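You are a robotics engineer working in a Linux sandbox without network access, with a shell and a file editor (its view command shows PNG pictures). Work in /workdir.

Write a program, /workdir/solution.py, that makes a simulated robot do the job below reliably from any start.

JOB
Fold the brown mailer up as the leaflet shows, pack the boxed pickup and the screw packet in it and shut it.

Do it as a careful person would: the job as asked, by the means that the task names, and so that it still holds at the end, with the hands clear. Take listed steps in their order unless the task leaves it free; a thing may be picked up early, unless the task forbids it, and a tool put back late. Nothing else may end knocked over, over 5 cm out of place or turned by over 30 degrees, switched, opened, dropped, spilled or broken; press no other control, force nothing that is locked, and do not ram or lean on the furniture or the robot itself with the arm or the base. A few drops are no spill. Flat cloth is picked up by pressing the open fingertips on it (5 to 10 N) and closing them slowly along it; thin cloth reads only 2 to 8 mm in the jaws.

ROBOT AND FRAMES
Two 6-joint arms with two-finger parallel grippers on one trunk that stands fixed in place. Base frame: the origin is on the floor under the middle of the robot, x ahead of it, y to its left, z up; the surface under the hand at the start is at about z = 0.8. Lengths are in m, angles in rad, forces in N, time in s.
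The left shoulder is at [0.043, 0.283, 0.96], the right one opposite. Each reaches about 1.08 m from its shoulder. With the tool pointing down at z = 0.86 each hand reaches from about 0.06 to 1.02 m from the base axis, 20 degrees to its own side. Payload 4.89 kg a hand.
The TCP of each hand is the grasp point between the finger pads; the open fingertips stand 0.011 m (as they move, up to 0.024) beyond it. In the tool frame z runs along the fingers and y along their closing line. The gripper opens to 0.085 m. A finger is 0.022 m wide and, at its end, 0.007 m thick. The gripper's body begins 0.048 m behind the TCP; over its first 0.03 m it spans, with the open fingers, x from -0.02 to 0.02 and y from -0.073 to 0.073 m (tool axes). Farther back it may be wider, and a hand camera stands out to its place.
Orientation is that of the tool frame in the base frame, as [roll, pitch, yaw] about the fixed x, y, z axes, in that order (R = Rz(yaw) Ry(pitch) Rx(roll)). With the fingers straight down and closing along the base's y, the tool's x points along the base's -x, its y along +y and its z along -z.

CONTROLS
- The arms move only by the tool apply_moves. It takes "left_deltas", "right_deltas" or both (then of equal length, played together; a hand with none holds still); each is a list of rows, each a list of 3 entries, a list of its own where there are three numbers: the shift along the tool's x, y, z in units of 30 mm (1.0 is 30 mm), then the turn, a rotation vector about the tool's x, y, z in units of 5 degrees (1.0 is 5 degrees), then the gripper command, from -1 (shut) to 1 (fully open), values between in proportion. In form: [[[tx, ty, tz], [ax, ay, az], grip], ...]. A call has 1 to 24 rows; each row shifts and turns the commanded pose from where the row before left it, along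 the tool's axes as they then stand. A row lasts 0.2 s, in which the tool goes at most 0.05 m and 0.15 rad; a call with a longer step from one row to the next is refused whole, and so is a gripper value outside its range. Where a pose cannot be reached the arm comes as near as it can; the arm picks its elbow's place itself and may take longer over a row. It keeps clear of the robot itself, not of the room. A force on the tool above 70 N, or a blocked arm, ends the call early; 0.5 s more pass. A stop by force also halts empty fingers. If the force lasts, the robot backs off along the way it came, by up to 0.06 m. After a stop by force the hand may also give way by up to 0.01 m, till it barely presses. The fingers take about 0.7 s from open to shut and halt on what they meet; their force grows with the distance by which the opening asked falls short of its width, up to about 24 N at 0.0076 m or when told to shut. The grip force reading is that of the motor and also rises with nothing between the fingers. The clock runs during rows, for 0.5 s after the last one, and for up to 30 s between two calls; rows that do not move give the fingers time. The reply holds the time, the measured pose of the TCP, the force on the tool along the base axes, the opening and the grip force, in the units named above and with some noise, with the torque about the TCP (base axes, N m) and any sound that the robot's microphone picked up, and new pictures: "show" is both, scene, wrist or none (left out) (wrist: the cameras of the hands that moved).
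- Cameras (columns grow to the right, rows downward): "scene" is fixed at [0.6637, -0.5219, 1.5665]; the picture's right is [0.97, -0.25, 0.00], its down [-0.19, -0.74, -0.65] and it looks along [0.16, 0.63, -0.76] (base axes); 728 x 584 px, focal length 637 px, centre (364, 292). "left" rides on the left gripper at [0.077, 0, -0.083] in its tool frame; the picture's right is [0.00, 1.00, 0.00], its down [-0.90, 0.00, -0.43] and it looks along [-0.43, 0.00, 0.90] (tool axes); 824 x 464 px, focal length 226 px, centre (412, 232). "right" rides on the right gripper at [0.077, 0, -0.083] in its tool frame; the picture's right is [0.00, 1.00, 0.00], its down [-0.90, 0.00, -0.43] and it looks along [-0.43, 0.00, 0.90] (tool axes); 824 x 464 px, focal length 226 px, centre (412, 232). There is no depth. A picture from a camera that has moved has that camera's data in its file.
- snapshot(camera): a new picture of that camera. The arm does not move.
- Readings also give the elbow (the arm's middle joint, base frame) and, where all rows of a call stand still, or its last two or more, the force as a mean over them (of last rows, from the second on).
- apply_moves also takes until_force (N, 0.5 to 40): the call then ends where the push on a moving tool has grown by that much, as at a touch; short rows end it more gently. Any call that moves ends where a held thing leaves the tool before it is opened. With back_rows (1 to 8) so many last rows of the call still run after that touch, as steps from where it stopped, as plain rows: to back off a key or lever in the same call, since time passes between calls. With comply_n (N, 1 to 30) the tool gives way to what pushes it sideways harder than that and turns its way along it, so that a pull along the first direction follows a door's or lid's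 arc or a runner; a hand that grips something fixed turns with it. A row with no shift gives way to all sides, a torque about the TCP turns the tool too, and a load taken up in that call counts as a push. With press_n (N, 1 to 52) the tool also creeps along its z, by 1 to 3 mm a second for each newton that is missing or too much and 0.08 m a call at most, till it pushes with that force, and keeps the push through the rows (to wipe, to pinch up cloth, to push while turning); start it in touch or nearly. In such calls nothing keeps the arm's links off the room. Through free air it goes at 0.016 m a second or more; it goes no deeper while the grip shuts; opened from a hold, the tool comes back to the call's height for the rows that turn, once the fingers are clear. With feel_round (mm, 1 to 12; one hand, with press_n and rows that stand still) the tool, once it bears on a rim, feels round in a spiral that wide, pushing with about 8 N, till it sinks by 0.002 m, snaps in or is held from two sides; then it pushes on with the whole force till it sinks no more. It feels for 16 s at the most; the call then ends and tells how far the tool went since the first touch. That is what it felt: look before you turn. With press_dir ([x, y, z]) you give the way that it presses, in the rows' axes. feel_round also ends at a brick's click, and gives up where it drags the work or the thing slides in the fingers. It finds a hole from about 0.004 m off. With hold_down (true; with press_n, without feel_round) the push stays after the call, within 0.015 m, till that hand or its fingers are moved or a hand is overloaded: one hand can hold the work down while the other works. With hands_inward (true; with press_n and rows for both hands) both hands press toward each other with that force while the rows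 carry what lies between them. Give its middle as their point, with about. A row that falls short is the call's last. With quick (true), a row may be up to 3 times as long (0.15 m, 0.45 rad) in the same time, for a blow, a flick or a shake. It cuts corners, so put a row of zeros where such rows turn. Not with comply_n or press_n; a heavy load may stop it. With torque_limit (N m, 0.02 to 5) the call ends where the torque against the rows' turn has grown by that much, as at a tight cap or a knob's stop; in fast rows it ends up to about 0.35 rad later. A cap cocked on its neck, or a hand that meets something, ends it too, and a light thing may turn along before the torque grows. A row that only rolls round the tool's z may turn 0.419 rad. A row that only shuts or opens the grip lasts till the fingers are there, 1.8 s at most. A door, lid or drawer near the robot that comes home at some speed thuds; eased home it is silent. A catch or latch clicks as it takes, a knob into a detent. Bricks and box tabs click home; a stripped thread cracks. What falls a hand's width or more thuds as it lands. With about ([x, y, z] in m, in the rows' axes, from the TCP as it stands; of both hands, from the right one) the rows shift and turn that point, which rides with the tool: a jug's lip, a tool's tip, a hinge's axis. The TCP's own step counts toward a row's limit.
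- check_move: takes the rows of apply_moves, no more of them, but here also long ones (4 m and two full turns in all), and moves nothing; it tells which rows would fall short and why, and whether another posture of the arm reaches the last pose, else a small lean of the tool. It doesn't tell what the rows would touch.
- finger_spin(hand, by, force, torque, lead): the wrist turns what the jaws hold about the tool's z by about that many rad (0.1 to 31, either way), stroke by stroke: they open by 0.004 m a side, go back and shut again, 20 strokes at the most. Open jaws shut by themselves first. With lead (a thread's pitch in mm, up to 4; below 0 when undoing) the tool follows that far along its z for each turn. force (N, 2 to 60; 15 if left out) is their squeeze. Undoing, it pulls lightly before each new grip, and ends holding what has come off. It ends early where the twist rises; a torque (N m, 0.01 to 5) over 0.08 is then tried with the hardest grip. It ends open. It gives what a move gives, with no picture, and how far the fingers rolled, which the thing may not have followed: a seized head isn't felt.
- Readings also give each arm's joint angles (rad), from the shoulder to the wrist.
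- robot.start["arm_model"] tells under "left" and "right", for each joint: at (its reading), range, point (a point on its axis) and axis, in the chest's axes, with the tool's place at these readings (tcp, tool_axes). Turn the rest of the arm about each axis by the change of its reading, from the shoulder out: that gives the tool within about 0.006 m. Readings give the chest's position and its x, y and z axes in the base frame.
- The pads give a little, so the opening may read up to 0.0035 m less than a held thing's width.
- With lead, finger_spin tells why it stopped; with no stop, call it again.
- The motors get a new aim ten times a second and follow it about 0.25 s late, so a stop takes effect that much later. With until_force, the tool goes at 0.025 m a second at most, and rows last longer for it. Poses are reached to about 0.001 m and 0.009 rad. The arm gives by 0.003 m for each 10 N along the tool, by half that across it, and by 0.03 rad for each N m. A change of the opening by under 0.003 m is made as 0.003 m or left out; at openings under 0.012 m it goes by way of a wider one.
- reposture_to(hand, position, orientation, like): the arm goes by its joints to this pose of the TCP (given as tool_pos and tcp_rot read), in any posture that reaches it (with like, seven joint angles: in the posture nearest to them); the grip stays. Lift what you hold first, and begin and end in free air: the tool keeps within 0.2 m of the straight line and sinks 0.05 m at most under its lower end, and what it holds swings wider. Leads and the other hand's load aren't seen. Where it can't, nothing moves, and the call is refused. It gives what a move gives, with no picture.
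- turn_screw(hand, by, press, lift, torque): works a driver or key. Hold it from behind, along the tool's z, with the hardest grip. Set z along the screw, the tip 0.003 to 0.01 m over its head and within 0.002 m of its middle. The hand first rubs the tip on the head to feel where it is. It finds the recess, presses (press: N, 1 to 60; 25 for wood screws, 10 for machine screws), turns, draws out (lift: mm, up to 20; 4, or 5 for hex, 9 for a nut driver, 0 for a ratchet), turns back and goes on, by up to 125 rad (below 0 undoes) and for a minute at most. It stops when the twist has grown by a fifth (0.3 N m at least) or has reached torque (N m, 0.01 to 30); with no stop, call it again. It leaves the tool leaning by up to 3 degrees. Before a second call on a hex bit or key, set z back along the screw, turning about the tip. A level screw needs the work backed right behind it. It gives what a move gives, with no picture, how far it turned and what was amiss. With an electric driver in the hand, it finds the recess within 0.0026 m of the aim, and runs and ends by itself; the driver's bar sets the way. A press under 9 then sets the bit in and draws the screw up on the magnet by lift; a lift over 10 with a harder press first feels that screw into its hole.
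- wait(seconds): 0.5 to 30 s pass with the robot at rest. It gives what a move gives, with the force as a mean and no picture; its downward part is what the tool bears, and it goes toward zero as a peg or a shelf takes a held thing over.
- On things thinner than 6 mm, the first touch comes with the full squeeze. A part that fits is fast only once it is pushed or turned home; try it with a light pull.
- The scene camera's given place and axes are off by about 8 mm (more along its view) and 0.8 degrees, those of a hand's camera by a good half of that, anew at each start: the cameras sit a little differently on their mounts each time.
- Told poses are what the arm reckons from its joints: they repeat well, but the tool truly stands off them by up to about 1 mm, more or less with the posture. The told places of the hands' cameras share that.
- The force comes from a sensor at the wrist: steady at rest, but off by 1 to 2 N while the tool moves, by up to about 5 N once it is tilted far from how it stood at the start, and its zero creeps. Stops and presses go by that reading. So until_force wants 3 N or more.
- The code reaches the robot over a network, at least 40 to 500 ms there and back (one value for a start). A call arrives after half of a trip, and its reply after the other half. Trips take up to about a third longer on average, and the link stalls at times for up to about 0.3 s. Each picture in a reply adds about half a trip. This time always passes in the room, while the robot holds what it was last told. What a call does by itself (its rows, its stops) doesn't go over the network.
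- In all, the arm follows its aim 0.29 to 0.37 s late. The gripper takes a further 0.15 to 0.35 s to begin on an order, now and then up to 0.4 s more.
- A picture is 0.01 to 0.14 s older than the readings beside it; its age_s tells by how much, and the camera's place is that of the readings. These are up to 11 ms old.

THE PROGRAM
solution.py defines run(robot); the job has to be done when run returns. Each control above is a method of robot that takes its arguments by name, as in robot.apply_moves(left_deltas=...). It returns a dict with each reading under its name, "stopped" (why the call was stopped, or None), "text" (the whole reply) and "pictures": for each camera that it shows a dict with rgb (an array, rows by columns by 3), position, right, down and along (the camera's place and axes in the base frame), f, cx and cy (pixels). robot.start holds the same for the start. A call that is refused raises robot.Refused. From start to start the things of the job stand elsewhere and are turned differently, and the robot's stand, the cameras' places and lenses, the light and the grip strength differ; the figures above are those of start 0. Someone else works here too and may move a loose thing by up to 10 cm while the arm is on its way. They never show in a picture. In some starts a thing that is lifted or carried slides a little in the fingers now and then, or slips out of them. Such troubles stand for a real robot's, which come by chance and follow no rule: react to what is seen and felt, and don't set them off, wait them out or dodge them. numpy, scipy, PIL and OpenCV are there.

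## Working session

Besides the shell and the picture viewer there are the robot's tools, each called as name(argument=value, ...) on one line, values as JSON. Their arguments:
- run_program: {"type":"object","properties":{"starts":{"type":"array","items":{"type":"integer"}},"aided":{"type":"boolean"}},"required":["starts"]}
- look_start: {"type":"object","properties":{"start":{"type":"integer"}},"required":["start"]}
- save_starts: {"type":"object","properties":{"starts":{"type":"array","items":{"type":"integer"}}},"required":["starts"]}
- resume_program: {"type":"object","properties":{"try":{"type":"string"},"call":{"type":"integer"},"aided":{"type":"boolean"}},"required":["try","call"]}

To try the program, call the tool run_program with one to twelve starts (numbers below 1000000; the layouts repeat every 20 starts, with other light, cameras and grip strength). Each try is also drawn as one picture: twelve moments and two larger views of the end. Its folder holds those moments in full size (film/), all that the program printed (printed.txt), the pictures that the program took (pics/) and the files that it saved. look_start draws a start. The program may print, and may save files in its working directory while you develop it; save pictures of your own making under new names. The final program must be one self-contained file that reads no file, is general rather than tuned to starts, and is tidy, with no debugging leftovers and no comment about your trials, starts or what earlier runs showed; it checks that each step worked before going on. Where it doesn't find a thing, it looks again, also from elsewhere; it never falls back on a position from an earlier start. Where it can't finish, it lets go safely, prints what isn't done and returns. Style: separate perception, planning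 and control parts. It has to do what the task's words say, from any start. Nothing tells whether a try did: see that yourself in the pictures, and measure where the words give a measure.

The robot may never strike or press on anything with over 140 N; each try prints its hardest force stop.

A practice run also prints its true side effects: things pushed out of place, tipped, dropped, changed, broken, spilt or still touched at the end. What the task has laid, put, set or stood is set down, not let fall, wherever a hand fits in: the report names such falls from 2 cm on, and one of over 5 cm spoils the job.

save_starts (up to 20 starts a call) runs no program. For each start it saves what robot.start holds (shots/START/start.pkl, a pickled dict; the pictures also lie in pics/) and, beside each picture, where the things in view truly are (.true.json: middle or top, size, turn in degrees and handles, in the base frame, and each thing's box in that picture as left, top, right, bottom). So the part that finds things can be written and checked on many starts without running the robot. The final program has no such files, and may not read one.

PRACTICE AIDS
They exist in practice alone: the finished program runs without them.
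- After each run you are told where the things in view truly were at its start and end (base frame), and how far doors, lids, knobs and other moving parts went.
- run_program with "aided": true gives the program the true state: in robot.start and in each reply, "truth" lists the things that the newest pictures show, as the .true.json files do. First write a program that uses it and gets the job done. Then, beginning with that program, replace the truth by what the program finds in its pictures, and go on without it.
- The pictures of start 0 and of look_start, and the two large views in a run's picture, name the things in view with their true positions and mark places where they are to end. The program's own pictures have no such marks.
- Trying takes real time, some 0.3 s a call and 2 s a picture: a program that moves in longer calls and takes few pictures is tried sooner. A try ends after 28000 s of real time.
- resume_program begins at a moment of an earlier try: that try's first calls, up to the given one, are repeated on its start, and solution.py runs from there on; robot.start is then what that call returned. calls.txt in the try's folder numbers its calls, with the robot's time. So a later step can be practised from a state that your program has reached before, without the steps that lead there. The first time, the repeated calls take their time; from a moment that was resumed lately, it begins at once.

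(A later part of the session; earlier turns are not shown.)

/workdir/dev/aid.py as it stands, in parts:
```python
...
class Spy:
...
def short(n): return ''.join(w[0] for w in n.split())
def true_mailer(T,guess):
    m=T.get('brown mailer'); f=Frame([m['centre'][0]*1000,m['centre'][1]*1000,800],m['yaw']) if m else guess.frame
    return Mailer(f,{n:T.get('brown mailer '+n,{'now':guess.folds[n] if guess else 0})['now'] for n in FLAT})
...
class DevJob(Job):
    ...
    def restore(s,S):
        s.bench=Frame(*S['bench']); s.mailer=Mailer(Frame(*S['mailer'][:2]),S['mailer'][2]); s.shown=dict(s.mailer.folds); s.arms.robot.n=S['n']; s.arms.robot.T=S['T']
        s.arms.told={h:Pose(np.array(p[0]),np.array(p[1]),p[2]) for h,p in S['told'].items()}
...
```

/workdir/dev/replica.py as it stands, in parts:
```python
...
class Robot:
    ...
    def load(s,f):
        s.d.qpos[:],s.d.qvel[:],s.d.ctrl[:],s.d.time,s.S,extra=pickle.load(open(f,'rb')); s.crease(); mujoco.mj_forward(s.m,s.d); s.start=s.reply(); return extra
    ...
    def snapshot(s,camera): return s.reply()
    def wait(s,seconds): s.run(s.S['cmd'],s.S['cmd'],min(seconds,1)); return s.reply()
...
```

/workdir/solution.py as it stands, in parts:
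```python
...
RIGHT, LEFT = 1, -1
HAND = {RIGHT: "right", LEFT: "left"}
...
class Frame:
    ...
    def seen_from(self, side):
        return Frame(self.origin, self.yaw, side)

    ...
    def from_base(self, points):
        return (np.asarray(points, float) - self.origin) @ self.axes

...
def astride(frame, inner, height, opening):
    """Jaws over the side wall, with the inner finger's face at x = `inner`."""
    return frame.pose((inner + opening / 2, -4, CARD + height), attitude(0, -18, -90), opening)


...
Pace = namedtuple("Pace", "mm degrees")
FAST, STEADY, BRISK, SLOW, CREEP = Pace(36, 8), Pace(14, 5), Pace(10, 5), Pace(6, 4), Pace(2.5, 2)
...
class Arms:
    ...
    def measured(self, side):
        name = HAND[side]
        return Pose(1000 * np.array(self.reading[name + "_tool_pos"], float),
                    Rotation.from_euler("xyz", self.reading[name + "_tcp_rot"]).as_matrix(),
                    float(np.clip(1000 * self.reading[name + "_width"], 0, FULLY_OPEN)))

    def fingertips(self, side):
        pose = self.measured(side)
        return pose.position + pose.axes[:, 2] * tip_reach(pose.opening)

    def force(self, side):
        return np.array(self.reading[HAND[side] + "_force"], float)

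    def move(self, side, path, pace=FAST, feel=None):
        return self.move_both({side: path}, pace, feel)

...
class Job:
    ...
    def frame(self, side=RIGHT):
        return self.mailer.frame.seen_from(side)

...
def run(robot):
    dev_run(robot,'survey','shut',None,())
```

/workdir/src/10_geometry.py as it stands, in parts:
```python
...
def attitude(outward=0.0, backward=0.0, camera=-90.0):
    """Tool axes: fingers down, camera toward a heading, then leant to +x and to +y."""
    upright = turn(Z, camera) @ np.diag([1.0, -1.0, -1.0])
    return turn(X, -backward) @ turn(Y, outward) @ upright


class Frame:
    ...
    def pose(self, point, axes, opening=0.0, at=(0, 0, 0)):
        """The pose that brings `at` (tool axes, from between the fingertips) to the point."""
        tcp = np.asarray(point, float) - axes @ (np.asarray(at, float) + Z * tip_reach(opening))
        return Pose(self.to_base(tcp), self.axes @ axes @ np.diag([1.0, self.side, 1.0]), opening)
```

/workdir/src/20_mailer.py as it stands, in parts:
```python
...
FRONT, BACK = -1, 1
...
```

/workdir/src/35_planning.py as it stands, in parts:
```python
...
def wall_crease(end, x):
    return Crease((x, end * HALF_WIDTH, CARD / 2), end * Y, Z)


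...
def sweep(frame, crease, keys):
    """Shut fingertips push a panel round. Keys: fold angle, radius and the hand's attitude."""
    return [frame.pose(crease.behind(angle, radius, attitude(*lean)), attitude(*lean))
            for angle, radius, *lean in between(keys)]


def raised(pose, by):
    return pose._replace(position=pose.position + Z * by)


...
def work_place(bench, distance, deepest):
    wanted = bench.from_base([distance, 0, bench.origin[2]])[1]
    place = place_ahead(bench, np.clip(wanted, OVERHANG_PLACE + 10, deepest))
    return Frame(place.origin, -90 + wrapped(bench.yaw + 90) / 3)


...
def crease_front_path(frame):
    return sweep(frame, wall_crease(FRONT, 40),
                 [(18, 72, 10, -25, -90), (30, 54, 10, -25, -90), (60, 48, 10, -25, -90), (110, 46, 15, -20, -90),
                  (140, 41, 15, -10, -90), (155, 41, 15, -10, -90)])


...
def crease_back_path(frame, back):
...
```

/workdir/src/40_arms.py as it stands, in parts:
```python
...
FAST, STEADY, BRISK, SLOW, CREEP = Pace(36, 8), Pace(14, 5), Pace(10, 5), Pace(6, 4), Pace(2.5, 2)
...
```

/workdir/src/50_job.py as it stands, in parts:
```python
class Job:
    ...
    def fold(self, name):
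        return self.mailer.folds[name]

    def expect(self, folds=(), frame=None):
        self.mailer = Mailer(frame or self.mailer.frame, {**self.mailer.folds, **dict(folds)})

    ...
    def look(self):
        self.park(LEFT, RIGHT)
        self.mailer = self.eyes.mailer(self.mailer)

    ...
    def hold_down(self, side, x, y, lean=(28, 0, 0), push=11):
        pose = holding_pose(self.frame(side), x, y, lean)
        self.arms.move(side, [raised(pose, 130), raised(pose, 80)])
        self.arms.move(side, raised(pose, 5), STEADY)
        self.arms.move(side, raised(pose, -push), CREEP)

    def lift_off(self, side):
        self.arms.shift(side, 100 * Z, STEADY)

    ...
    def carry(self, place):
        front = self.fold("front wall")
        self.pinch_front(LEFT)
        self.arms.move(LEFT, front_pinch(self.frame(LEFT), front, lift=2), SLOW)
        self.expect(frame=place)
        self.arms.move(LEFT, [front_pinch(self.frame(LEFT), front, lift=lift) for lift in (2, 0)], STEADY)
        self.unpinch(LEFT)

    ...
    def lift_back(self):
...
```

run_program(starts=[1,3,14], aided=true)

```text
start 1: the program ran to its end; ended at 771 s after 343 calls; force stops 0; side effects: none; picture: runs/040_start1/film.png
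truly, at the start (base frame, m): brown mailer middle [0.584, -0.011, 0.801], turned 2.0 degrees; boxed pickup middle [0.756, 0.212, 0.809], turned -14.0 degrees; brown mailer inside top [0.584, -0.007, 0.803], turned 2.0 degrees; screw packet middle [0.739, -0.241, 0.808], turned -107.0 degrees; brown mailer tuck flap middle [0.576, 0.21, 0.801], turned to -0.0 degrees (shut 90.0, open 0.0); brown mailer lid middle [0.579, 0.14, 0.801], turned to -0.0 degrees (shut 90.0, open 0.0); brown mailer right lid wing middle [0.677, 0.142, 0.801], turned to 0.0 degrees (shut 90.0, open 0.0); brown mailer back wall middle [0.581, 0.065, 0.801], turned to -0.0 degrees (shut 90.0, open 0.0); brown mailer left lid wing middle [0.48, 0.136, 0.801], turned to 0.0 degrees (shut 90.0, open 0.0); brown mailer right back ear middle [0.686, 0.067, 0.801], turned to 0.0 degrees (shut 90.0, open 0.0); brown mailer left back ear middle [0.476, 0.06, 0.801], turned to 0.0 degrees (shut 90.0, open 0.0); felt polishing block middle [0.577, -0.468, 0.818], turned -91.0 degrees; brown mailer right outer wall middle [0.702, -0.007, 0.801], turned to -0.0 degrees (shut 90.0, open 0.0); brown mailer front wall middle [0.586, -0.087, 0.801], turned to -0.0 degrees (shut 90.0, open 0.0); brown mailer left front ear middle [0.481, -0.089, 0.801], turned to -0.0 degrees (shut 90.0, open 0.0); brown mailer right wall top middle [0.734, -0.006, 0.801], turned to -0.0 degrees (shut 90.0, open 0.0)
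truly, at the end (base frame, m): brown mailer middle [0.517, 0.029, 0.801], turned -102.0 degrees; boxed pickup middle [0.518, 0.028, 0.812], turned -102.0 degrees; brown mailer inside top [0.521, 0.028, 0.803], turned -102.0 degrees; screw packet middle [0.52, 0.027, 0.829], turned -102.0 degrees; brown mailer left lid wing middle [0.645, 0.103, 0.883], turned to -1.4 degrees (shut 90.0, open 0.0); brown mailer right lid wing middle [0.604, -0.089, 0.883], turned to -1.1 degrees (shut 90.0, open 0.0); brown mailer right wall top middle [0.492, -0.093, 0.851], turned to 42.7 degrees (shut 90.0, open 0.0); brown mailer right inner wall middle [0.497, -0.066, 0.863], turned to 67.3 degrees (shut 90.0, open 0.0); brown mailer left wall top middle [0.535, 0.113, 0.861], turned to 81.7 degrees (shut 90.0, open 0.0); brown mailer right back ear middle [0.545, -0.065, 0.836], turned to 83.8 degrees (shut 90.0, open 0.0); brown mailer left back ear middle [0.58, 0.103, 0.836], turned to 89.9 degrees (shut 90.0, open 0.0); brown mailer right outer wall middle [0.495, -0.075, 0.825], turned to 51.0 degrees (shut 90.0, open 0.0); brown mailer left outer wall middle [0.536, 0.116, 0.831], turned to 89.5 degrees (shut 90.0, open 0.0); brown mailer left inner wall middle [0.534, 0.109, 0.833], turned to 97.5 degrees (shut 90.0, open 0.0); brown mailer right front ear middle [0.473, -0.05, 0.83], turned to 84.9 degrees (shut 90.0, open 0.0); brown mailer tuck flap middle [0.67, -0.003, 0.937], turned to -1.4 degrees (shut 90.0, open 0.0)
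truly, parts that move: brown mailer tuck flap turns from 90 (shut) to 0 (open) degrees: -0 at the start, -1.6 to 2.4 on the way, -1.4 at the end; brown mailer lid turns from 90 (shut) to 0 (open) degrees: -0 at the start, -18.1 to 10.5 on the way, -5.3 at the end; brown mailer right lid wing turns from 90 (shut) to 0 (open) degrees: 0 at the start, -1.5 to 0.8 on the way, -1.1 at the end; brown mailer back wall turns from 90 (shut) to 0 (open) degrees: -0 at the start, -0 to 141 on the way, 54.8 at the end; brown mailer left lid wing turns from 90 (shut) to 0 (open) degrees: 0 at the start, -3.8 to 0.2 on the way, -1.4 at the end; brown mailer right back ear turns from 90 (shut) to 0 (open) degrees: 0 at the start, -6.2 to 160.5 on the way, 83.8 at the end; brown mailer left back ear turns from 90 (shut) to 0 (open) degrees: 0 at the start, -6.2 to 159.2 on the way, 89.9 at the end; brown mailer right outer wall turns from 90 (shut) to 0 (open) degrees: -0 at the start, -0 to 94.2 on the way, 51 at the end
survey #6 
edge #62 
hook #73  fw=50
front #86  fw=83 rfe=-10 lfe=-10
carry1 #96 
back1 #119  bw=45
back2 #134  bw=73
carry2 #144 
earsR #163  rfe=83 rbe=84
earsL #182  lfe=83 lbe=83
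liftR #199 d(12 2 0) row=44
   > 211 sideR stopped in row 5 (right hand): the held thing left the tool; the commanded pose is now the measured one
sideR #224 d(0 3 0) fw=88 bw=88 row=53 rwt=43 riw=68
   > 243 sideL stopped in row 5 (left hand): the held thing left the tool; the commanded pose is now the measured one
   > 245 sideL heard: click
sideL #252  lbe=89 low=90 lwt=82 liw=98
bend #265  l=-30 lfe=89
pack1 #283 
pack2 #301 
flaps #334 d(-41 -13 -12) l=-5
shut #343  l=89

start 3: the program ran to its end; ended at 799 s after 358 calls; force stops 0; side effects: none; picture: runs/040_start3/film.png
truly, at the start (base frame, m): brown mailer middle [0.705, 0.116, 0.801], turned 136.0 degrees; boxed pickup middle [0.89, 0.149, 0.809], turned -111.0 degrees; brown mailer inside top [0.702, 0.113, 0.803], turned 136.0 degrees; screw packet middle [0.77, -0.169, 0.808], turned -98.0 degrees; brown mailer right front ear middle [0.682, 0.243, 0.801], turned to -0.0 degrees (shut 90.0, open 0.0); brown mailer right inner wall middle [0.574, 0.244, 0.801], turned to -0.0 degrees (shut 90.0, open 0.0); brown mailer right wall top middle [0.597, 0.222, 0.801], turned to -0.0 degrees (shut 90.0, open 0.0); brown mailer right outer wall middle [0.621, 0.199, 0.801], turned to -0.0 degrees (shut 90.0, open 0.0); brown mailer front wall middle [0.758, 0.171, 0.801], turned to -0.0 degrees (shut 90.0, open 0.0); brown mailer tuck flap middle [0.551, -0.042, 0.801], turned to -0.0 degrees (shut 90.0, open 0.0); brown mailer right back ear middle [0.578, 0.136, 0.801], turned to 0.0 degrees (shut 90.0, open 0.0); brown mailer left lid wing middle [0.671, -0.06, 0.801], turned to 0.0 degrees (shut 90.0, open 0.0); felt polishing block middle [0.557, -0.415, 0.818], turned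 -105.0 degrees; brown mailer lid middle [0.6, 0.009, 0.801], turned to -0.0 degrees (shut 90.0, open 0.0); brown mailer left front ear middle [0.832, 0.096, 0.801], turned to -0.0 degrees (shut 90.0, open 0.0); brown mailer back wall middle [0.652, 0.062, 0.801], turned to -0.0 degrees (shut 90.0, open 0.0)
truly, at the end (base frame, m): brown mailer right wall top middle [0.513, -0.074, 0.861], turned to 76.4 degrees (shut 90.0, open 0.0); brown mailer left wall top middle [0.53, 0.095, 0.861], turned to 80.5 degrees (shut 90.0, open 0.0); brown mailer right lid wing middle [0.515, -0.067, 0.839], turned to 88.9 degrees (shut 90.0, open 0.0); brown mailer right outer wall middle [0.513, -0.078, 0.831], turned to 89.7 degrees (shut 90.0, open 0.0); brown mailer right inner wall middle [0.514, -0.071, 0.833], turned to 102.7 degrees (shut 90.0, open 0.0); brown mailer left outer wall middle [0.53, 0.098, 0.831], turned to 89.6 degrees (shut 90.0, open 0.0); brown mailer left lid wing middle [0.53, 0.087, 0.839], turned to 88.9 degrees (shut 90.0, open 0.0); brown mailer left inner wall middle [0.53, 0.091, 0.833], turned to 98.7 degrees (shut 90.0, open 0.0); brown mailer lid middle [0.522, 0.01, 0.86], turned to 89.6 degrees (shut 90.0, open 0.0); brown mailer back wall middle [0.567, 0.006, 0.831], turned to 91.3 degrees (shut 90.0, open 0.0); felt polishing block middle [0.557, -0.415, 0.818], turned -105.0 degrees; brown mailer tuck flap middle [0.478, 0.015, 0.833], turned to 90.1 degrees (shut 90.0, open 0.0); brown mailer front wall middle [0.475, 0.015, 0.831], turned to 89.1 degrees (shut 90.0, open 0.0); open wax tin middle [0.712, -0.457, 0.81], turned -105.0 degrees; cloths drawer middle [0.475, -0.135, 0.671], slid to 0.0 (shut 0.0, open 0.336); mailer leaflet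 middle [0.934, -0.156, 0.943], turned -98.0 degrees
truly, parts that move: brown mailer right front ear turns from 90 (shut) to 0 (open) degrees: -0 at the start, -18.8 to 159.7 on the way, 89.4 at the end; brown mailer right inner wall turns from 90 (shut) to 0 (open) degrees: -0 at the start, -0 to 108.4 on the way, 102.7 at the end; brown mailer right wall top turns from 90 (shut) to 0 (open) degrees: -0 at the start, -0 to 86.6 on the way, 76.4 at the end; brown mailer right outer wall turns from 90 (shut) to 0 (open) degrees: -0 at the start, -0 to 94.4 on the way, 89.7 at the end; brown mailer front wall turns from 90 (shut) to 0 (open) degrees: -0 at the start, -0 to 144 on the way, 89.1 at the end; brown mailer tuck flap turns from 90 (shut) to 0 (open) degrees: -0 at the start, -4.3 to 128.6 on the way, 90.1 at the end; brown mailer right back ear turns from 90 (shut) to 0 (open) degrees: 0 at the start, -7.7 to 160.6 on the way, 89.4 at the end; brown mailer left lid wing turns from 90 (shut) to 0 (open) degrees: 0 at the start, -0.3 to 163.6 on the way, 88.9 at the end
survey #6 
edge #72 
hook #83  fw=50
front #96  fw=83 rfe=-7 lfe=-7
carry1 #106 
back1 #129  bw=45
back2 #144  bw=73
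carry2 #154 
earsR #173  rfe=83 rbe=84
earsL #192  lfe=84 lbe=82
liftR #209  row=42
   > 222 sideR stopped in row 9 (right hand): the held thing left the tool; the commanded pose is now the measured one
   > 227 sideR heard: click
sideR #234 d(-0 4 0) fw=88 bw=88 rbe=89 row=90 rwt=80 riw=99
   > 254 sideL stopped in row 13 (left hand): the held thing left the tool; the commanded pose is now the measured one
   > 261 sideL heard: click
sideL #266 d(-10 -2 0) rwt=76 lfe=89 lbe=89 low=90 lwt=80 liw=99
bend #279  l=-30 riw=103
pack1 #298 d(-1 4 -1)
pack2 #316 
flaps #349 d(3 -3 0) tf=66 rlw=84 llw=85
shut #358 d(1 -3 -1) bw=91 l=90 tf=90 rfe=89 rlw=89 llw=89

start 14: the program ran to its end; ended at 734 s after 319 calls; force stops 0; side effects: none; picture: runs/040_start14/film.png
truly, at the start (base frame, m): brown mailer middle [0.728, -0.005, 0.801], turned -67.0 degrees; boxed pickup middle [0.873, 0.305, 0.809], turned -80.0 degrees; brown mailer inside top [0.732, -0.003, 0.803], turned -67.0 degrees; screw packet middle [0.941, -0.126, 0.808], turned -82.0 degrees; nine-volt battery middle [0.608, 0.723, 0.812], turned -82.0 degrees; battery tray middle [0.627, 0.763, 0.808], turned -82.0 degrees; brown mailer right front ear middle [0.7, -0.13, 0.801], turned to -0.0 degrees (shut 90.0, open 0.0); nine-volt battery middle [0.653, 0.764, 0.812], turned -82.0 degrees; felt polishing block middle [0.796, -0.415, 0.818], turned -82.0 degrees; brown mailer right inner wall middle [0.799, -0.173, 0.801], turned to -0.0 degrees (shut 90.0, open 0.0); brown mailer right wall top middle [0.786, -0.144, 0.801], turned to -0.0 degrees (shut 90.0, open 0.0); brown mailer right outer wall middle [0.774, -0.113, 0.801], turned to -0.0 degrees (shut 90.0, open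 0.0); brown mailer front wall middle [0.658, -0.034, 0.801], turned to -0.0 degrees (shut 90.0, open 0.0)
truly, at the end (base frame, m): brown mailer middle [0.497, 0.058, 0.801], turned -67.0 degrees; boxed pickup middle [0.535, 0.038, 0.812], turned -67.0 degrees; brown mailer inside top [0.501, 0.059, 0.803], turned -67.0 degrees; screw packet middle [0.544, 0.023, 0.829], turned -67.0 degrees; brown mailer tuck flap middle [0.572, 0.09, 0.958], turned to 69.8 degrees (shut 90.0, open 0.0); brown mailer left lid wing middle [0.556, 0.171, 0.89], turned to -81.1 degrees (shut 90.0, open 0.0); brown mailer lid middle [0.571, 0.089, 0.899], turned to -12.0 degrees (shut 90.0, open 0.0); brown mailer right lid wing middle [0.6, -0.002, 0.903], turned to 29.6 degrees (shut 90.0, open 0.0); brown mailer right wall top middle [0.531, -0.021, 0.862], turned to 72.7 degrees (shut 90.0, open 0.0); brown mailer left inner wall middle [0.457, 0.151, 0.864], turned to 63.9 degrees (shut 90.0, open 0.0); brown mailer left back ear middle [0.494, 0.152, 0.833], turned to 82.4 degrees (shut 90.0, open 0.0); brown mailer back wall middle [0.546, 0.079, 0.83], turned to 76.2 degrees (shut 90.0, open 0.0); brown mailer left wall top middle [0.447, 0.175, 0.849], turned to 44.1 degrees (shut 90.0, open 0.0); brown mailer right inner wall middle [0.529, -0.017, 0.834], turned to 106.3 degrees (shut 90.0, open 0.0); brown mailer left outer wall middle [0.454, 0.157, 0.824], turned to 48.1 degrees (shut 90.0, open 0.0); brown mailer right front ear middle [0.503, -0.032, 0.832], turned to 89.4 degrees (shut 90.0, open 0.0)
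truly, parts that move: brown mailer right front ear turns from 90 (shut) to 0 (open) degrees: -0 at the start, -19.9 to 158.1 on the way, 89.4 at the end; brown mailer right inner wall turns from 90 (shut) to 0 (open) degrees: -0 at the start, -0 to 109.8 on the way, 106.3 at the end; brown mailer right wall top turns from 90 (shut) to 0 (open) degrees: -0 at the start, -0 to 85.5 on the way, 72.7 at the end; brown mailer right outer wall turns from 90 (shut) to 0 (open) degrees: -0 at the start, -0 to 94.4 on the way, 89.7 at the end; brown mailer front wall turns from 90 (shut) to 0 (open) degrees: -0 at the start, -0 to 144.7 on the way, 84.8 at the end; brown mailer left inner wall turns from 90 (shut) to 0 (open) degrees: -0 at the start, -0 to 109.9 on the way, 63.9 at the end; brown mailer left front ear turns from 90 (shut) to 0 (open) degrees: -0 at the start, -19.9 to 159.7 on the way, 82.9 at the end; brown mailer left wall top turns from 90 (shut) to 0 (open) degrees: -0 at the start, -0.5 to 80 on the way, 44.1 at the end
survey #6 
edge #37 
hook #48  fw=50
front #61  fw=83 rfe=-9 lfe=-9
carry1 #71 
back1 #94  bw=45
back2 #109  bw=73
carry2 #119 
earsR #138  rfe=82 rbe=84
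earsL #157  lfe=83 lbe=83
liftR #174  row=42
   > 191 sideR stopped in row 13 (right hand): the held thing left the tool; the commanded pose is now the measured one
sideR #199 d(1 3 1) fw=88 bw=88 rfe=89 rbe=89 row=90 rwt=77 riw=102
   > 219 sideL stopped in row 3 (left hand): the held thing left the tool; the commanded pose is now the measured one
   > 226 sideL stopped in row 3 (left hand): the held thing left the tool; the commanded pose is now the measured one
sideL #232 d(-10 1 0) rwt=74 low=52 lwt=45 liw=65
bend #245  l=-30 riw=106
pack1 #263 
pack2 #281 
   > 301 flaps stopped in row 7 (left hand): the held thing left the tool; the commanded pose is now the measured one
   > 305 flaps stopped in row 3 (left hand): the held thing left the tool; the commanded pose is now the measured one
flaps #316 d(-50 -26 21) bw=76 l=-12 tf=70 rlw=30 low=48 llw=-81
   > 317 shut right hand out of reach, approached as far as the arm can: row 15 (row 15: joint 3 at its end (1 is at the sho
FAILED shut Trouble('right hand out of reach, approached as far as the arm can: row 15 (row 15: joint 3 at its end (1 is at the shoulder); short by 0.016 m and 0.105 rad)') [('shut_lid', 777), ('travel', 506), ('move_both', 429)]
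    failed #319  L[-1  0 -1]w0 R[ 1 -1  1]w63
```

```bash
cd /workdir; ls -ld --time-style=full-iso solution.py runs/04*
```

```text
drwxr-xr-x 4 agent agent  4096 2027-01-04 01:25:10.140139013 +0000 runs/040_start1
drwxr-xr-x 4 agent agent  4096 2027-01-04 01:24:39.572137724 +0000 runs/040_start14
drwxr-xr-x 4 agent agent  4096 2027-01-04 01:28:11.936146681 +0000 runs/040_start3
-rw-r--r-- 1 agent agent 40487 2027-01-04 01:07:07.439339917 +0000 solution.py
```

```bash
cd /workdir; sed -n 205,224p runs/040_start1/calls.txt | cut -c1-90; grep -h -E "near|slid|heard" runs/03[0-2]_start13/printed.txt | cut -c1-120 | head -30; python3 - <<'E'
import pickle,cv2,numpy as np
S=pickle.load(open('/workdir/runs/040_start3/shots.pkl','rb'))
ims=[cv2.imdecode(s['picture']['rgb'],1)[40:400,130:694] for s in S if s['tag'] in('after hook','after back2','after earsL','after sideR','after pack2','after flaps')]
im=np.vstack([np.hstack(ims[i:i+4]) for i in(0,4,8)]); cv2.imwrite('/workdir/view/wr.jpg',cv2.resize((255*(im/255)**.8).astype('u1'),None,fx=.85,fy=.85,interpolation=cv2.INTER_AREA),[1,92])
E
```

```text
205 449.4 s apply_moves
206 454.9 s apply_moves
207 460.4 s apply_moves
208 462.1 s apply_moves
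209 463.6 s apply_moves
210 468.6 s apply_moves
211 470.6 s apply_moves
212 471.6 s apply_moves
213 474.9 s apply_moves
214 476.6 s apply_moves
215 479.9 s apply_moves
216 481.6 s apply_moves
217 485.0 s apply_moves
218 486.3 s apply_moves
219 488.2 s apply_moves
220 490.6 s apply_moves
221 492.7 s apply_moves
222 495.4 s apply_moves
223 495.5 s snapshot
224 495.6 s snapshot
near 90.0 69.5 110.5 tab 81.6 3.08 [ 2 -1 -2] w9.6
near 89.9 70.4 109.7 tab 81.7 2.99 [ 3 -2 -2] w9.6
   > 15 heard: click
['heard: click']
near 89.8 74.3 105.1 tab 80.8 2.57 [ 3 -1 -1] w10.1
   > 27 heard: click
slid 89.8 81.0 99.1 tab 81.4 1.79 [ 4 -1  3] w10.1
near 89.9 70.6 109.5 tab 81.7 2.97 [ 0  0 -4] w9.1
   > 75 heard: click
slid 89.8 80.5 99.9 tab 81.7 1.85 [ 0  0 11] w9.6
['heard: click']
```

View /workdir/view/wr.jpg

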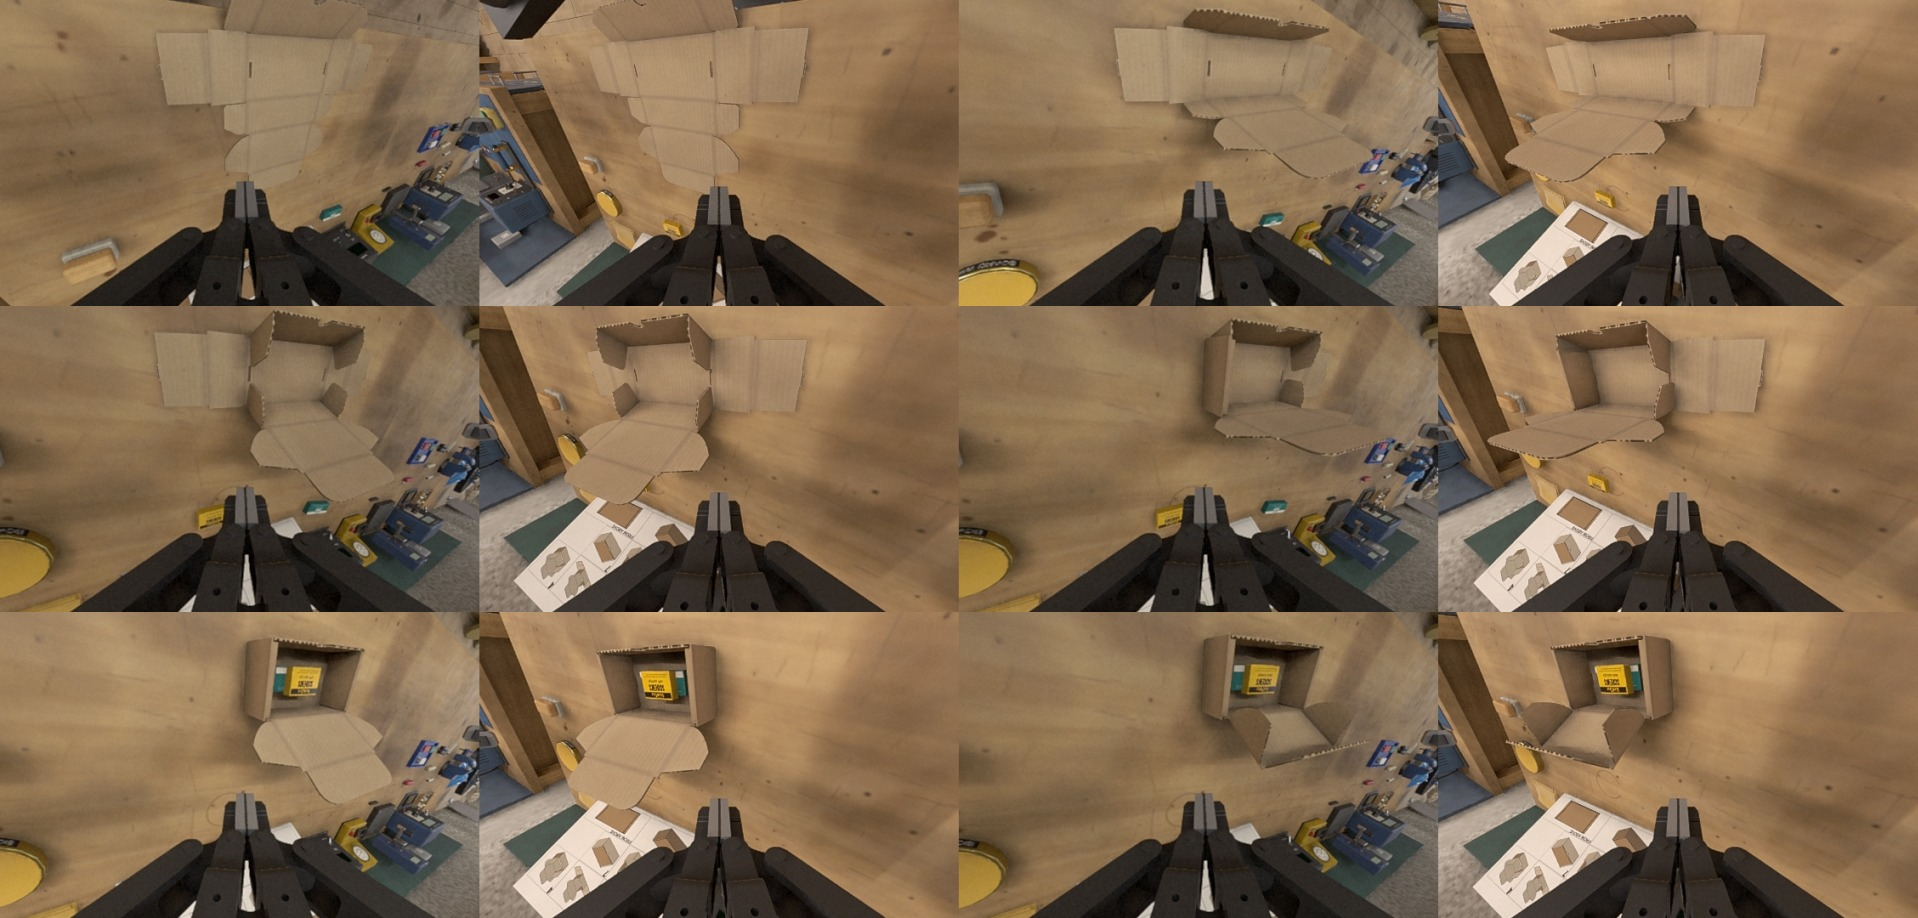

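```bash
cd /workdir && cat > dev/x_lock.py <<'E'
def tab(j,side,tag=''):
    r=j.arms.robot; T={}; n='brown mailer '+HAND[side]; K=(' outer wall',' wall top',' inner wall')
    for h in(side,-side):
        r.snapshot(camera=HAND[h]); T.update(r.new)
        if all(n+k in T for k in K) and 'brown mailer' in T: break
    q=[T.get(n+k,{'now':np.nan})['now'] for k in K]; c=np.radians(np.cumsum(q)); L=np.array([59.2,6.8,60]); m=true_mailer(T,j.mailer); f=m.frame.seen_from(side)
    print(tag,*np.round(q,1),'tab %.1f %.2f'%(88+L@np.cos(c),1.5+L@np.sin(c)),'F',np.round(f.axes.T@j.arms.force(side)).astype(int),'w%.1f g%.0f'%(j.arms.measured(side).opening,j.arms.reading[HAND[side]+'_finger_force']),'tip',np.round(f.from_base(j.arms.fingertips(side)),1),*['%.0f'%T.get('brown mailer '+k,{'now':np.nan})['now'] for k in('front wall','back wall',HAND[side]+' front ear',HAND[side]+' back ear')],j.arms.heard or ''); j.arms.heard.clear()
def begin(robot,S):
    r=Spy(robot); j=r.job=DevJob(r); j.restore(S); j.arms.told={h:j.arms.measured(h) for h in HAND}; return j,j.arms
E
cat > dev/mkx.py <<'E'
"""mkx.py try step < body of run(), with S = state after that step"""
import sys,glob,pickle
t=''.join(open(f).read() for f in sorted(glob.glob('src/[1-5]*.py'))+['dev/aid.py','dev/x_lock.py'])
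S=pickle.load(open(f'runs/{sys.argv[1]}/states.pkl','rb'))[sys.argv[2]]
open('solution.py','w').write(t+f'\nS={S!r}\ndef run(robot):\n'+sys.stdin.read()); compile(open('solution.py').read(),'s','exec')
E
python3 dev/mkx.py 040_start1 liftR <<'E'
    j,a=begin(robot,S); s=RIGHT; f=j.frame(s); a.told[LEFT]=a.told[LEFT]._replace(opening=0); a.told[s]=astride(f,59,11,44); tab(j,s,'low')
    a.move(s,[astride(f,76,15,16)]+[astride(f,80,19,9.8)]*3,SLOW); tab(j,s,'near')
    for z in(14,9,4): a.move(s,[astride(f,80,z,9.8)]*3,Pace(1.5,1)); tab(j,s,'slid%d'%z)
    for w in (11.5,10.6,8,5):
        a.move(s,[astride(f,76,15,16)]+[astride(f,84.8-w/2,25,w)]*3,SLOW); tab(j,s,'near%g'%w)
        a.move(s,[astride(f,84.8-w/2,15,w)]*3,Pace(1.5,1)); tab(j,s,'slid')
    for w in (9,0):
        a.move(s,[astride(f,76,25,16),astride(f,76,42,16)]+[astride(f,84.8-w/2,42,w)]*3,SLOW); tab(j,s,'high%g'%w)
        a.move(s,[astride(f,84.8-w/2,32,w)]*3,Pace(1.5,1)); tab(j,s,'slid')
E
```

```text
(no output)
```

resume_program(try="040_start1", call=212, aided=true)

```text
start 1: the program ran to its end; ended at 514 s after 33 calls; force stops 0; side effects: order box left back ear is still touched; order box right side is still touched; order box right inner is still touched; picture: runs/041_start1/film.png
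truly, at the start (base frame, m): brown mailer middle [0.584, -0.011, 0.801], turned 2.0 degrees; boxed pickup middle [0.756, 0.212, 0.809], turned -14.0 degrees; brown mailer inside top [0.584, -0.007, 0.803], turned 2.0 degrees; screw packet middle [0.739, -0.241, 0.808], turned -107.0 degrees; brown mailer tuck flap middle [0.576, 0.21, 0.801], turned to -0.0 degrees (shut 90.0, open 0.0); brown mailer lid middle [0.579, 0.14, 0.801], turned to -0.0 degrees (shut 90.0, open 0.0); brown mailer right lid wing middle [0.677, 0.142, 0.801], turned to 0.0 degrees (shut 90.0, open 0.0); brown mailer back wall middle [0.581, 0.065, 0.801], turned to -0.0 degrees (shut 90.0, open 0.0); brown mailer left lid wing middle [0.48, 0.136, 0.801], turned to 0.0 degrees (shut 90.0, open 0.0); brown mailer right back ear middle [0.686, 0.067, 0.801], turned to 0.0 degrees (shut 90.0, open 0.0); brown mailer left back ear middle [0.476, 0.06, 0.801], turned to 0.0 degrees (shut 90.0, open 0.0); felt polishing block middle [0.577, -0.468, 0.818], turned -91.0 degrees; brown mailer right outer wall middle [0.702, -0.007, 0.801], turned to -0.0 degrees (shut 90.0, open 0.0); brown mailer front wall middle [0.586, -0.087, 0.801], turned to -0.0 degrees (shut 90.0, open 0.0); brown mailer left front ear middle [0.481, -0.089, 0.801], turned to -0.0 degrees (shut 90.0, open 0.0); brown mailer right wall top middle [0.734, -0.006, 0.801], turned to -0.0 degrees (shut 90.0, open 0.0)
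truly, at the end (base frame, m): brown mailer middle [0.538, -0.014, 0.802], turned -87.0 degrees; boxed pickup middle [0.756, 0.212, 0.809], turned -14.0 degrees; brown mailer inside top [0.542, -0.014, 0.803], turned -87.0 degrees; screw packet middle [0.739, -0.241, 0.808], turned -107.0 degrees; brown mailer left back ear middle [0.564, 0.074, 0.832], turned to 86.9 degrees (shut 90.0, open 0.0); brown mailer right wall top middle [0.542, -0.099, 0.862], turned to 61.4 degrees (shut 90.0, open 0.0); brown mailer right front ear middle [0.509, -0.101, 0.834], turned to 89.9 degrees (shut 90.0, open 0.0); brown mailer left front ear middle [0.499, 0.071, 0.834], turned to 82.9 degrees (shut 90.0, open 0.0); brown mailer right inner wall middle [0.542, -0.096, 0.835], turned to 118.2 degrees (shut 90.0, open 0.0); brown mailer right outer wall middle [0.543, -0.102, 0.831], turned to 90.4 degrees (shut 90.0, open 0.0); brown mailer left outer wall middle [0.531, 0.104, 0.802], turned to 0.8 degrees (shut 90.0, open 0.0); brown mailer right back ear middle [0.574, -0.097, 0.832], turned to 89.9 degrees (shut 90.0, open 0.0); brown mailer left wall top middle [0.529, 0.137, 0.802], turned to 1.2 degrees (shut 90.0, open 0.0); brown mailer left lid wing middle [0.596, 0.088, 0.904], turned to 0.2 degrees (shut 90.0, open 0.0); brown mailer right lid wing middle [0.607, -0.108, 0.904], turned to 0.8 degrees (shut 90.0, open 0.0); brown mailer back wall middle [0.589, -0.011, 0.831], turned to 80.5 degrees (shut 90.0, open 0.0)
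truly, parts that move: brown mailer tuck flap turns from 90 (shut) to 0 (open) degrees: -0 at the start, -0 to 2.4 on the way, 1.2 at the end; brown mailer lid turns from 90 (shut) to 0 (open) degrees: -0 at the start, -0.5 to 10.5 on the way, -0.5 at the end; brown mailer right lid wing turns from 90 (shut) to 0 (open) degrees: 0 at the start, 0 to 0.8 on the way, 0.8 at the end; brown mailer back wall turns from 90 (shut) to 0 (open) degrees: -0 at the start, -0 to 141 on the way, 80.5 at the end; brown mailer left lid wing turns from 90 (shut) to 0 (open) degrees: 0 at the start, 0 to 0.2 on the way, 0.2 at the end; brown mailer right back ear turns from 90 (shut) to 0 (open) degrees: 0 at the start, -6.2 to 160.5 on the way, 89.9 at the end; brown mailer left back ear turns from 90 (shut) to 0 (open) degrees: 0 at the start, -6.2 to 159.2 on the way, 86.9 at the end; brown mailer right outer wall turns from 90 (shut) to 0 (open) degrees: -0 at the start, -0 to 94.2 on the way, 90.4 at the end
low 89.9 67.7 111.0 tab 80.4 3.31 F [-1  1 -2] w10.4 g2 tip [84.3 -6.5 21.9] 76 77 89 89 
near 90.0 65.8 114.0 tab 81.6 3.49 F [-5  2 -5] w10.8 g2 tip [ 85.5 -12.4  31.9] 76 78 90 90 
slid14 90.0 66.0 113.9 tab 81.7 3.47 F [-3  2  0] w10.8 g1 tip [ 85.2 -12.1  28.2] 76 78 90 90 
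slid9 90.0 66.4 113.5 tab 81.7 3.42 F [-4  2  0] w10.8 g2 tip [ 85.3 -12.   23.1] 76 77 89 89 
slid4 90.0 66.3 113.6 tab 81.7 3.43 F [-2  1 -1] w10.4 g0 tip [ 85.  -12.6  17.5] 76 77 90 90 
near11.5 90.3 62.7 117.0 tab 81.6 3.79 F [ 0  1 -4] w10.4 g2 tip [ 84.4 -17.3  37.7] 76 79 90 90 
slid 90.1 64.9 114.9 tab 81.6 3.57 F [0 1 2] w10.4 g3 tip [ 84.6 -15.7  30.3] 76 77 90 90 
near10.6 90.0 63.5 114.7 tab 80.0 3.76 F [-1  1 -4] w10.8 g2 tip [ 85.1 -16.8  37.1] 76 79 90 90 
slid 90.0 65.8 113.3 tab 80.9 3.49 F [-1  1  0] w10.8 g2 tip [ 84.6 -17.4  28.2] 76 78 90 89 
near8 90.2 63.9 115.9 tab 81.7 3.67 F [-2  0 -7] w10.4 g5 tip [ 84.2 -16.5  36.3] 76 79 90 90 
slid 90.4 64.1 115.7 tab 81.7 3.63 F [ 3 -1  2] w10.4 g5 tip [ 84.6 -17.6  29.4] 76 78 90 90 
near5 90.2 63.3 116.4 tab 81.6 3.73 F [-3  0 -7] w10.1 g18 tip [ 84.1 -16.8  36.3] 76 79 90 90 
slid 90.2 63.9 115.8 tab 81.6 3.67 F [ 1 -5  5] w10.1 g18 tip [ 85.3 -17.4  31.7] 76 79 90 90 
high9 90.4 58.1 119.1 tab 79.3 4.30 F [ 0  0 -2] w10.1 g8 tip [ 85.2 -16.2  54.2] 76 nan 90 90 
slid 90.4 63.3 116.4 tab 81.6 3.71 F [ 3 -2  4] w10.4 g29 tip [ 84.3 -19.5  47. ] 76 78 90 90 
high0 90.4 56.3 120.7 tab 79.2 4.49 F [ 1 -2 -2] w10.1 g24 tip [ 85.3 -17.   54. ] nan 81 90 90 
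slid 90.4 61.2 118.4 tab 81.6 3.93 F [ 0 -9 12] w9.7 g23 tip [ 85.  -20.2  50.1] nan 81 90 90
```

```bash
cd /workdir; cat >> dev/x_lock.py <<'E'
def ang(j,tag,*names):
    r=j.arms.robot; T={}
    for c in('right','left','scene'):
        r.snapshot(camera=c); T.update(r.new)
        if all('brown mailer '+k in T for k in names): break
    print(tag,'#%d'%r.n,*[short(k)+'=%.1f'%T.get('brown mailer '+k,{'now':np.nan})['now'] for k in names],np.round(j.frame().axes.T@j.arms.force(RIGHT)).astype(int))
E
python3 dev/mkx.py 040_start1 hook <<'E'
    r=Spy(robot); j=r.job=DevJob(r); j.restore(S); a=j.arms; N=('front wall','right front ear')
    path=crease_front_path(j.frame()); j.hold_down(LEFT,15,32,(28,14,0),10); a.move(RIGHT,[raised(path[0],110),raised(path[0],45)]); a.move(RIGHT,path[:8],STEADY)
    for t in(3,7,20):
        a.move(RIGHT,path[8:],SLOW); r.wait(seconds=t); ang(j,'max',*N); a.move(RIGHT,path[8:][::-1],STEADY); ang(j,'rest%d'%t,*N)
    a.move(RIGHT,path[:8][::-1]); j.lift_off(LEFT); j.expect({'front wall':88}); j.look(); j.carry(work_place(j.bench,450,190)); j.look(); ang(j,'carried',*N); j.lift_back(); j.look(); ang(j,'back1',*N)
    N=('back wall','right back ear','lid','front wall')
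    path=crease_back_path(j.frame(),j.fold('back wall')); j.hold_down(LEFT,165,0); a.move(RIGHT,[j.frame().pose((60,150,260),attitude(12,0,-90)),raised(path[0],60)]); a.move(RIGHT,path[:4],STEADY)
    for t in(7,20,21):
        if t==21: path+=sweep(j.frame(),wall_crease(BACK,-40),[(151,43,12,15,-90),(159,43,12,15,-90)])
        a.move(RIGHT,path[4:],BRISK); r.wait(seconds=t); ang(j,'max',*N); a.move(RIGHT,path[4:][::-1],STEADY); ang(j,'rest%d'%t,*N)
    r.wait(seconds=30); ang(j,'later',*N)
E
```

```text
(no output)
```

resume_program(try="040_start1", call=73, aided=true)

```text
start 1: the program ran to its end; ended at 427 s after 92 calls; force stops 0; side effects: order box left inner is still touched; picture: runs/042_start1/film.png
truly, at the start (base frame, m): brown mailer middle [0.584, -0.011, 0.801], turned 2.0 degrees; boxed pickup middle [0.756, 0.212, 0.809], turned -14.0 degrees; brown mailer inside top [0.584, -0.007, 0.803], turned 2.0 degrees; screw packet middle [0.739, -0.241, 0.808], turned -107.0 degrees; brown mailer tuck flap middle [0.576, 0.21, 0.801], turned to -0.0 degrees (shut 90.0, open 0.0); brown mailer lid middle [0.579, 0.14, 0.801], turned to -0.0 degrees (shut 90.0, open 0.0); brown mailer right lid wing middle [0.677, 0.142, 0.801], turned to 0.0 degrees (shut 90.0, open 0.0); brown mailer back wall middle [0.581, 0.065, 0.801], turned to -0.0 degrees (shut 90.0, open 0.0); brown mailer left lid wing middle [0.48, 0.136, 0.801], turned to 0.0 degrees (shut 90.0, open 0.0); brown mailer right back ear middle [0.686, 0.067, 0.801], turned to 0.0 degrees (shut 90.0, open 0.0); brown mailer left back ear middle [0.476, 0.06, 0.801], turned to 0.0 degrees (shut 90.0, open 0.0); felt polishing block middle [0.577, -0.468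, 0.818], turned -91.0 degrees; brown mailer right outer wall middle [0.702, -0.007, 0.801], turned to -0.0 degrees (shut 90.0, open 0.0); brown mailer front wall middle [0.586, -0.087, 0.801], turned to -0.0 degrees (shut 90.0, open 0.0); brown mailer left front ear middle [0.481, -0.089, 0.801], turned to -0.0 degrees (shut 90.0, open 0.0); brown mailer right wall top middle [0.734, -0.006, 0.801], turned to -0.0 degrees (shut 90.0, open 0.0)
truly, at the end (base frame, m): brown mailer middle [0.427, 0.001, 0.802], turned -89.0 degrees; boxed pickup middle [0.756, 0.212, 0.809], turned -14.0 degrees; brown mailer inside top [0.431, 0.001, 0.803], turned -89.0 degrees; screw packet middle [0.739, -0.241, 0.808], turned -107.0 degrees; brown mailer left inner wall middle [0.425, 0.184, 0.801], turned to 0.5 degrees (shut 90.0, open 0.0); brown mailer left wall top middle [0.426, 0.152, 0.801], turned to -0.4 degrees (shut 90.0, open 0.0); brown mailer left outer wall middle [0.426, 0.119, 0.802], turned to 0.0 degrees (shut 90.0, open 0.0); brown mailer left back ear middle [0.48, 0.105, 0.83], turned to -22.3 degrees (shut 90.0, open 0.0); brown mailer left front ear middle [0.367, 0.104, 0.827], turned to -18.6 degrees (shut 90.0, open 0.0); brown mailer left lid wing middle [0.47, 0.099, 0.905], turned to 0.1 degrees (shut 90.0, open 0.0); brown mailer tuck flap middle [0.467, 0.001, 0.976], turned to 1.3 degrees (shut 90.0, open 0.0); brown mailer lid middle [0.471, 0.001, 0.905], turned to 1.5 degrees (shut 90.0, open 0.0); brown mailer back wall middle [0.473, 0.001, 0.831], turned to 91.0 degrees (shut 90.0, open 0.0); brown mailer front wall middle [0.374, 0.0, 0.83], turned to 77.4 degrees (shut 90.0, open 0.0); brown mailer right lid wing middle [0.472, -0.097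, 0.905], turned to 0.1 degrees (shut 90.0, open 0.0); brown mailer right back ear middle [0.482, -0.102, 0.83], turned to -22.3 degrees (shut 90.0, open 0.0)
truly, parts that move: brown mailer tuck flap turns from 90 (shut) to 0 (open) degrees: -0 at the start, -0 to 2.3 on the way, 1.3 at the end; brown mailer lid turns from 90 (shut) to 0 (open) degrees: -0 at the start, -2.7 to 10.2 on the way, 1.5 at the end; brown mailer right lid wing turns from 90 (shut) to 0 (open) degrees: 0 at the start, 0 to 0.1 on the way, 0.1 at the end; brown mailer back wall turns from 90 (shut) to 0 (open) degrees: -0 at the start, -0 to 151.6 on the way, 91 at the end; brown mailer left lid wing turns from 90 (shut) to 0 (open) degrees: 0 at the start, 0 to 0.1 on the way, 0.1 at the end; brown mailer right back ear turns from 90 (shut) to 0 (open) degrees: 0 at the start, -42.4 to 0.1 on the way, -22.3 at the end; brown mailer left back ear turns from 90 (shut) to 0 (open) degrees: 0 at the start, -42.4 to 0.1 on the way, -22.3 at the end; brown mailer right outer wall turns from 90 (shut) to 0 (open) degrees: -0 at the start, -0 to 0.7 on the way, 0.7 at the end
max #81 fw=147.9 rfe=-31.6 [  0 -10  12]
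rest3 #83 fw=84.5 rfe=-14.1 [-1  2 -2]
max #86 fw=148.6 rfe=-35.5 [ 0 -8  8]
rest7 #88 fw=88.5 rfe=-17.8 [-1  1 -2]
max #91 fw=148.6 rfe=-36.0 [ 0 -9  7]
rest20 #93 fw=88.9 rfe=-18.6 [-1  2 -2]
carried #111 fw=nan rfe=-18.6 [0 0 0]
back1 #137 fw=nan rfe=-18.6 [0 0 0]
max #146 bw=145.6 rbe=-21.3 l=1.5 fw=88.6 [ 1  5 18]
rest7 #149 bw=85.4 rbe=-8.5 l=1.5 fw=88.6 [0 0 1]
max #153 bw=145.5 rbe=-21.4 l=1.4 fw=88.6 [ 4  2 12]
rest20 #156 bw=86.3 rbe=-9.4 l=1.5 fw=88.6 [ 0 -1  0]
max #160 bw=151.6 rbe=-42.4 l=-2.7 fw=77.5 [ 1  6 20]
rest21 #163 bw=91.0 rbe=-22.3 l=1.5 fw=77.4 [ 0 -1  0]
later #165 bw=91.0 rbe=-22.3 l=1.5 fw=77.4 [ 0 -1  0]
```

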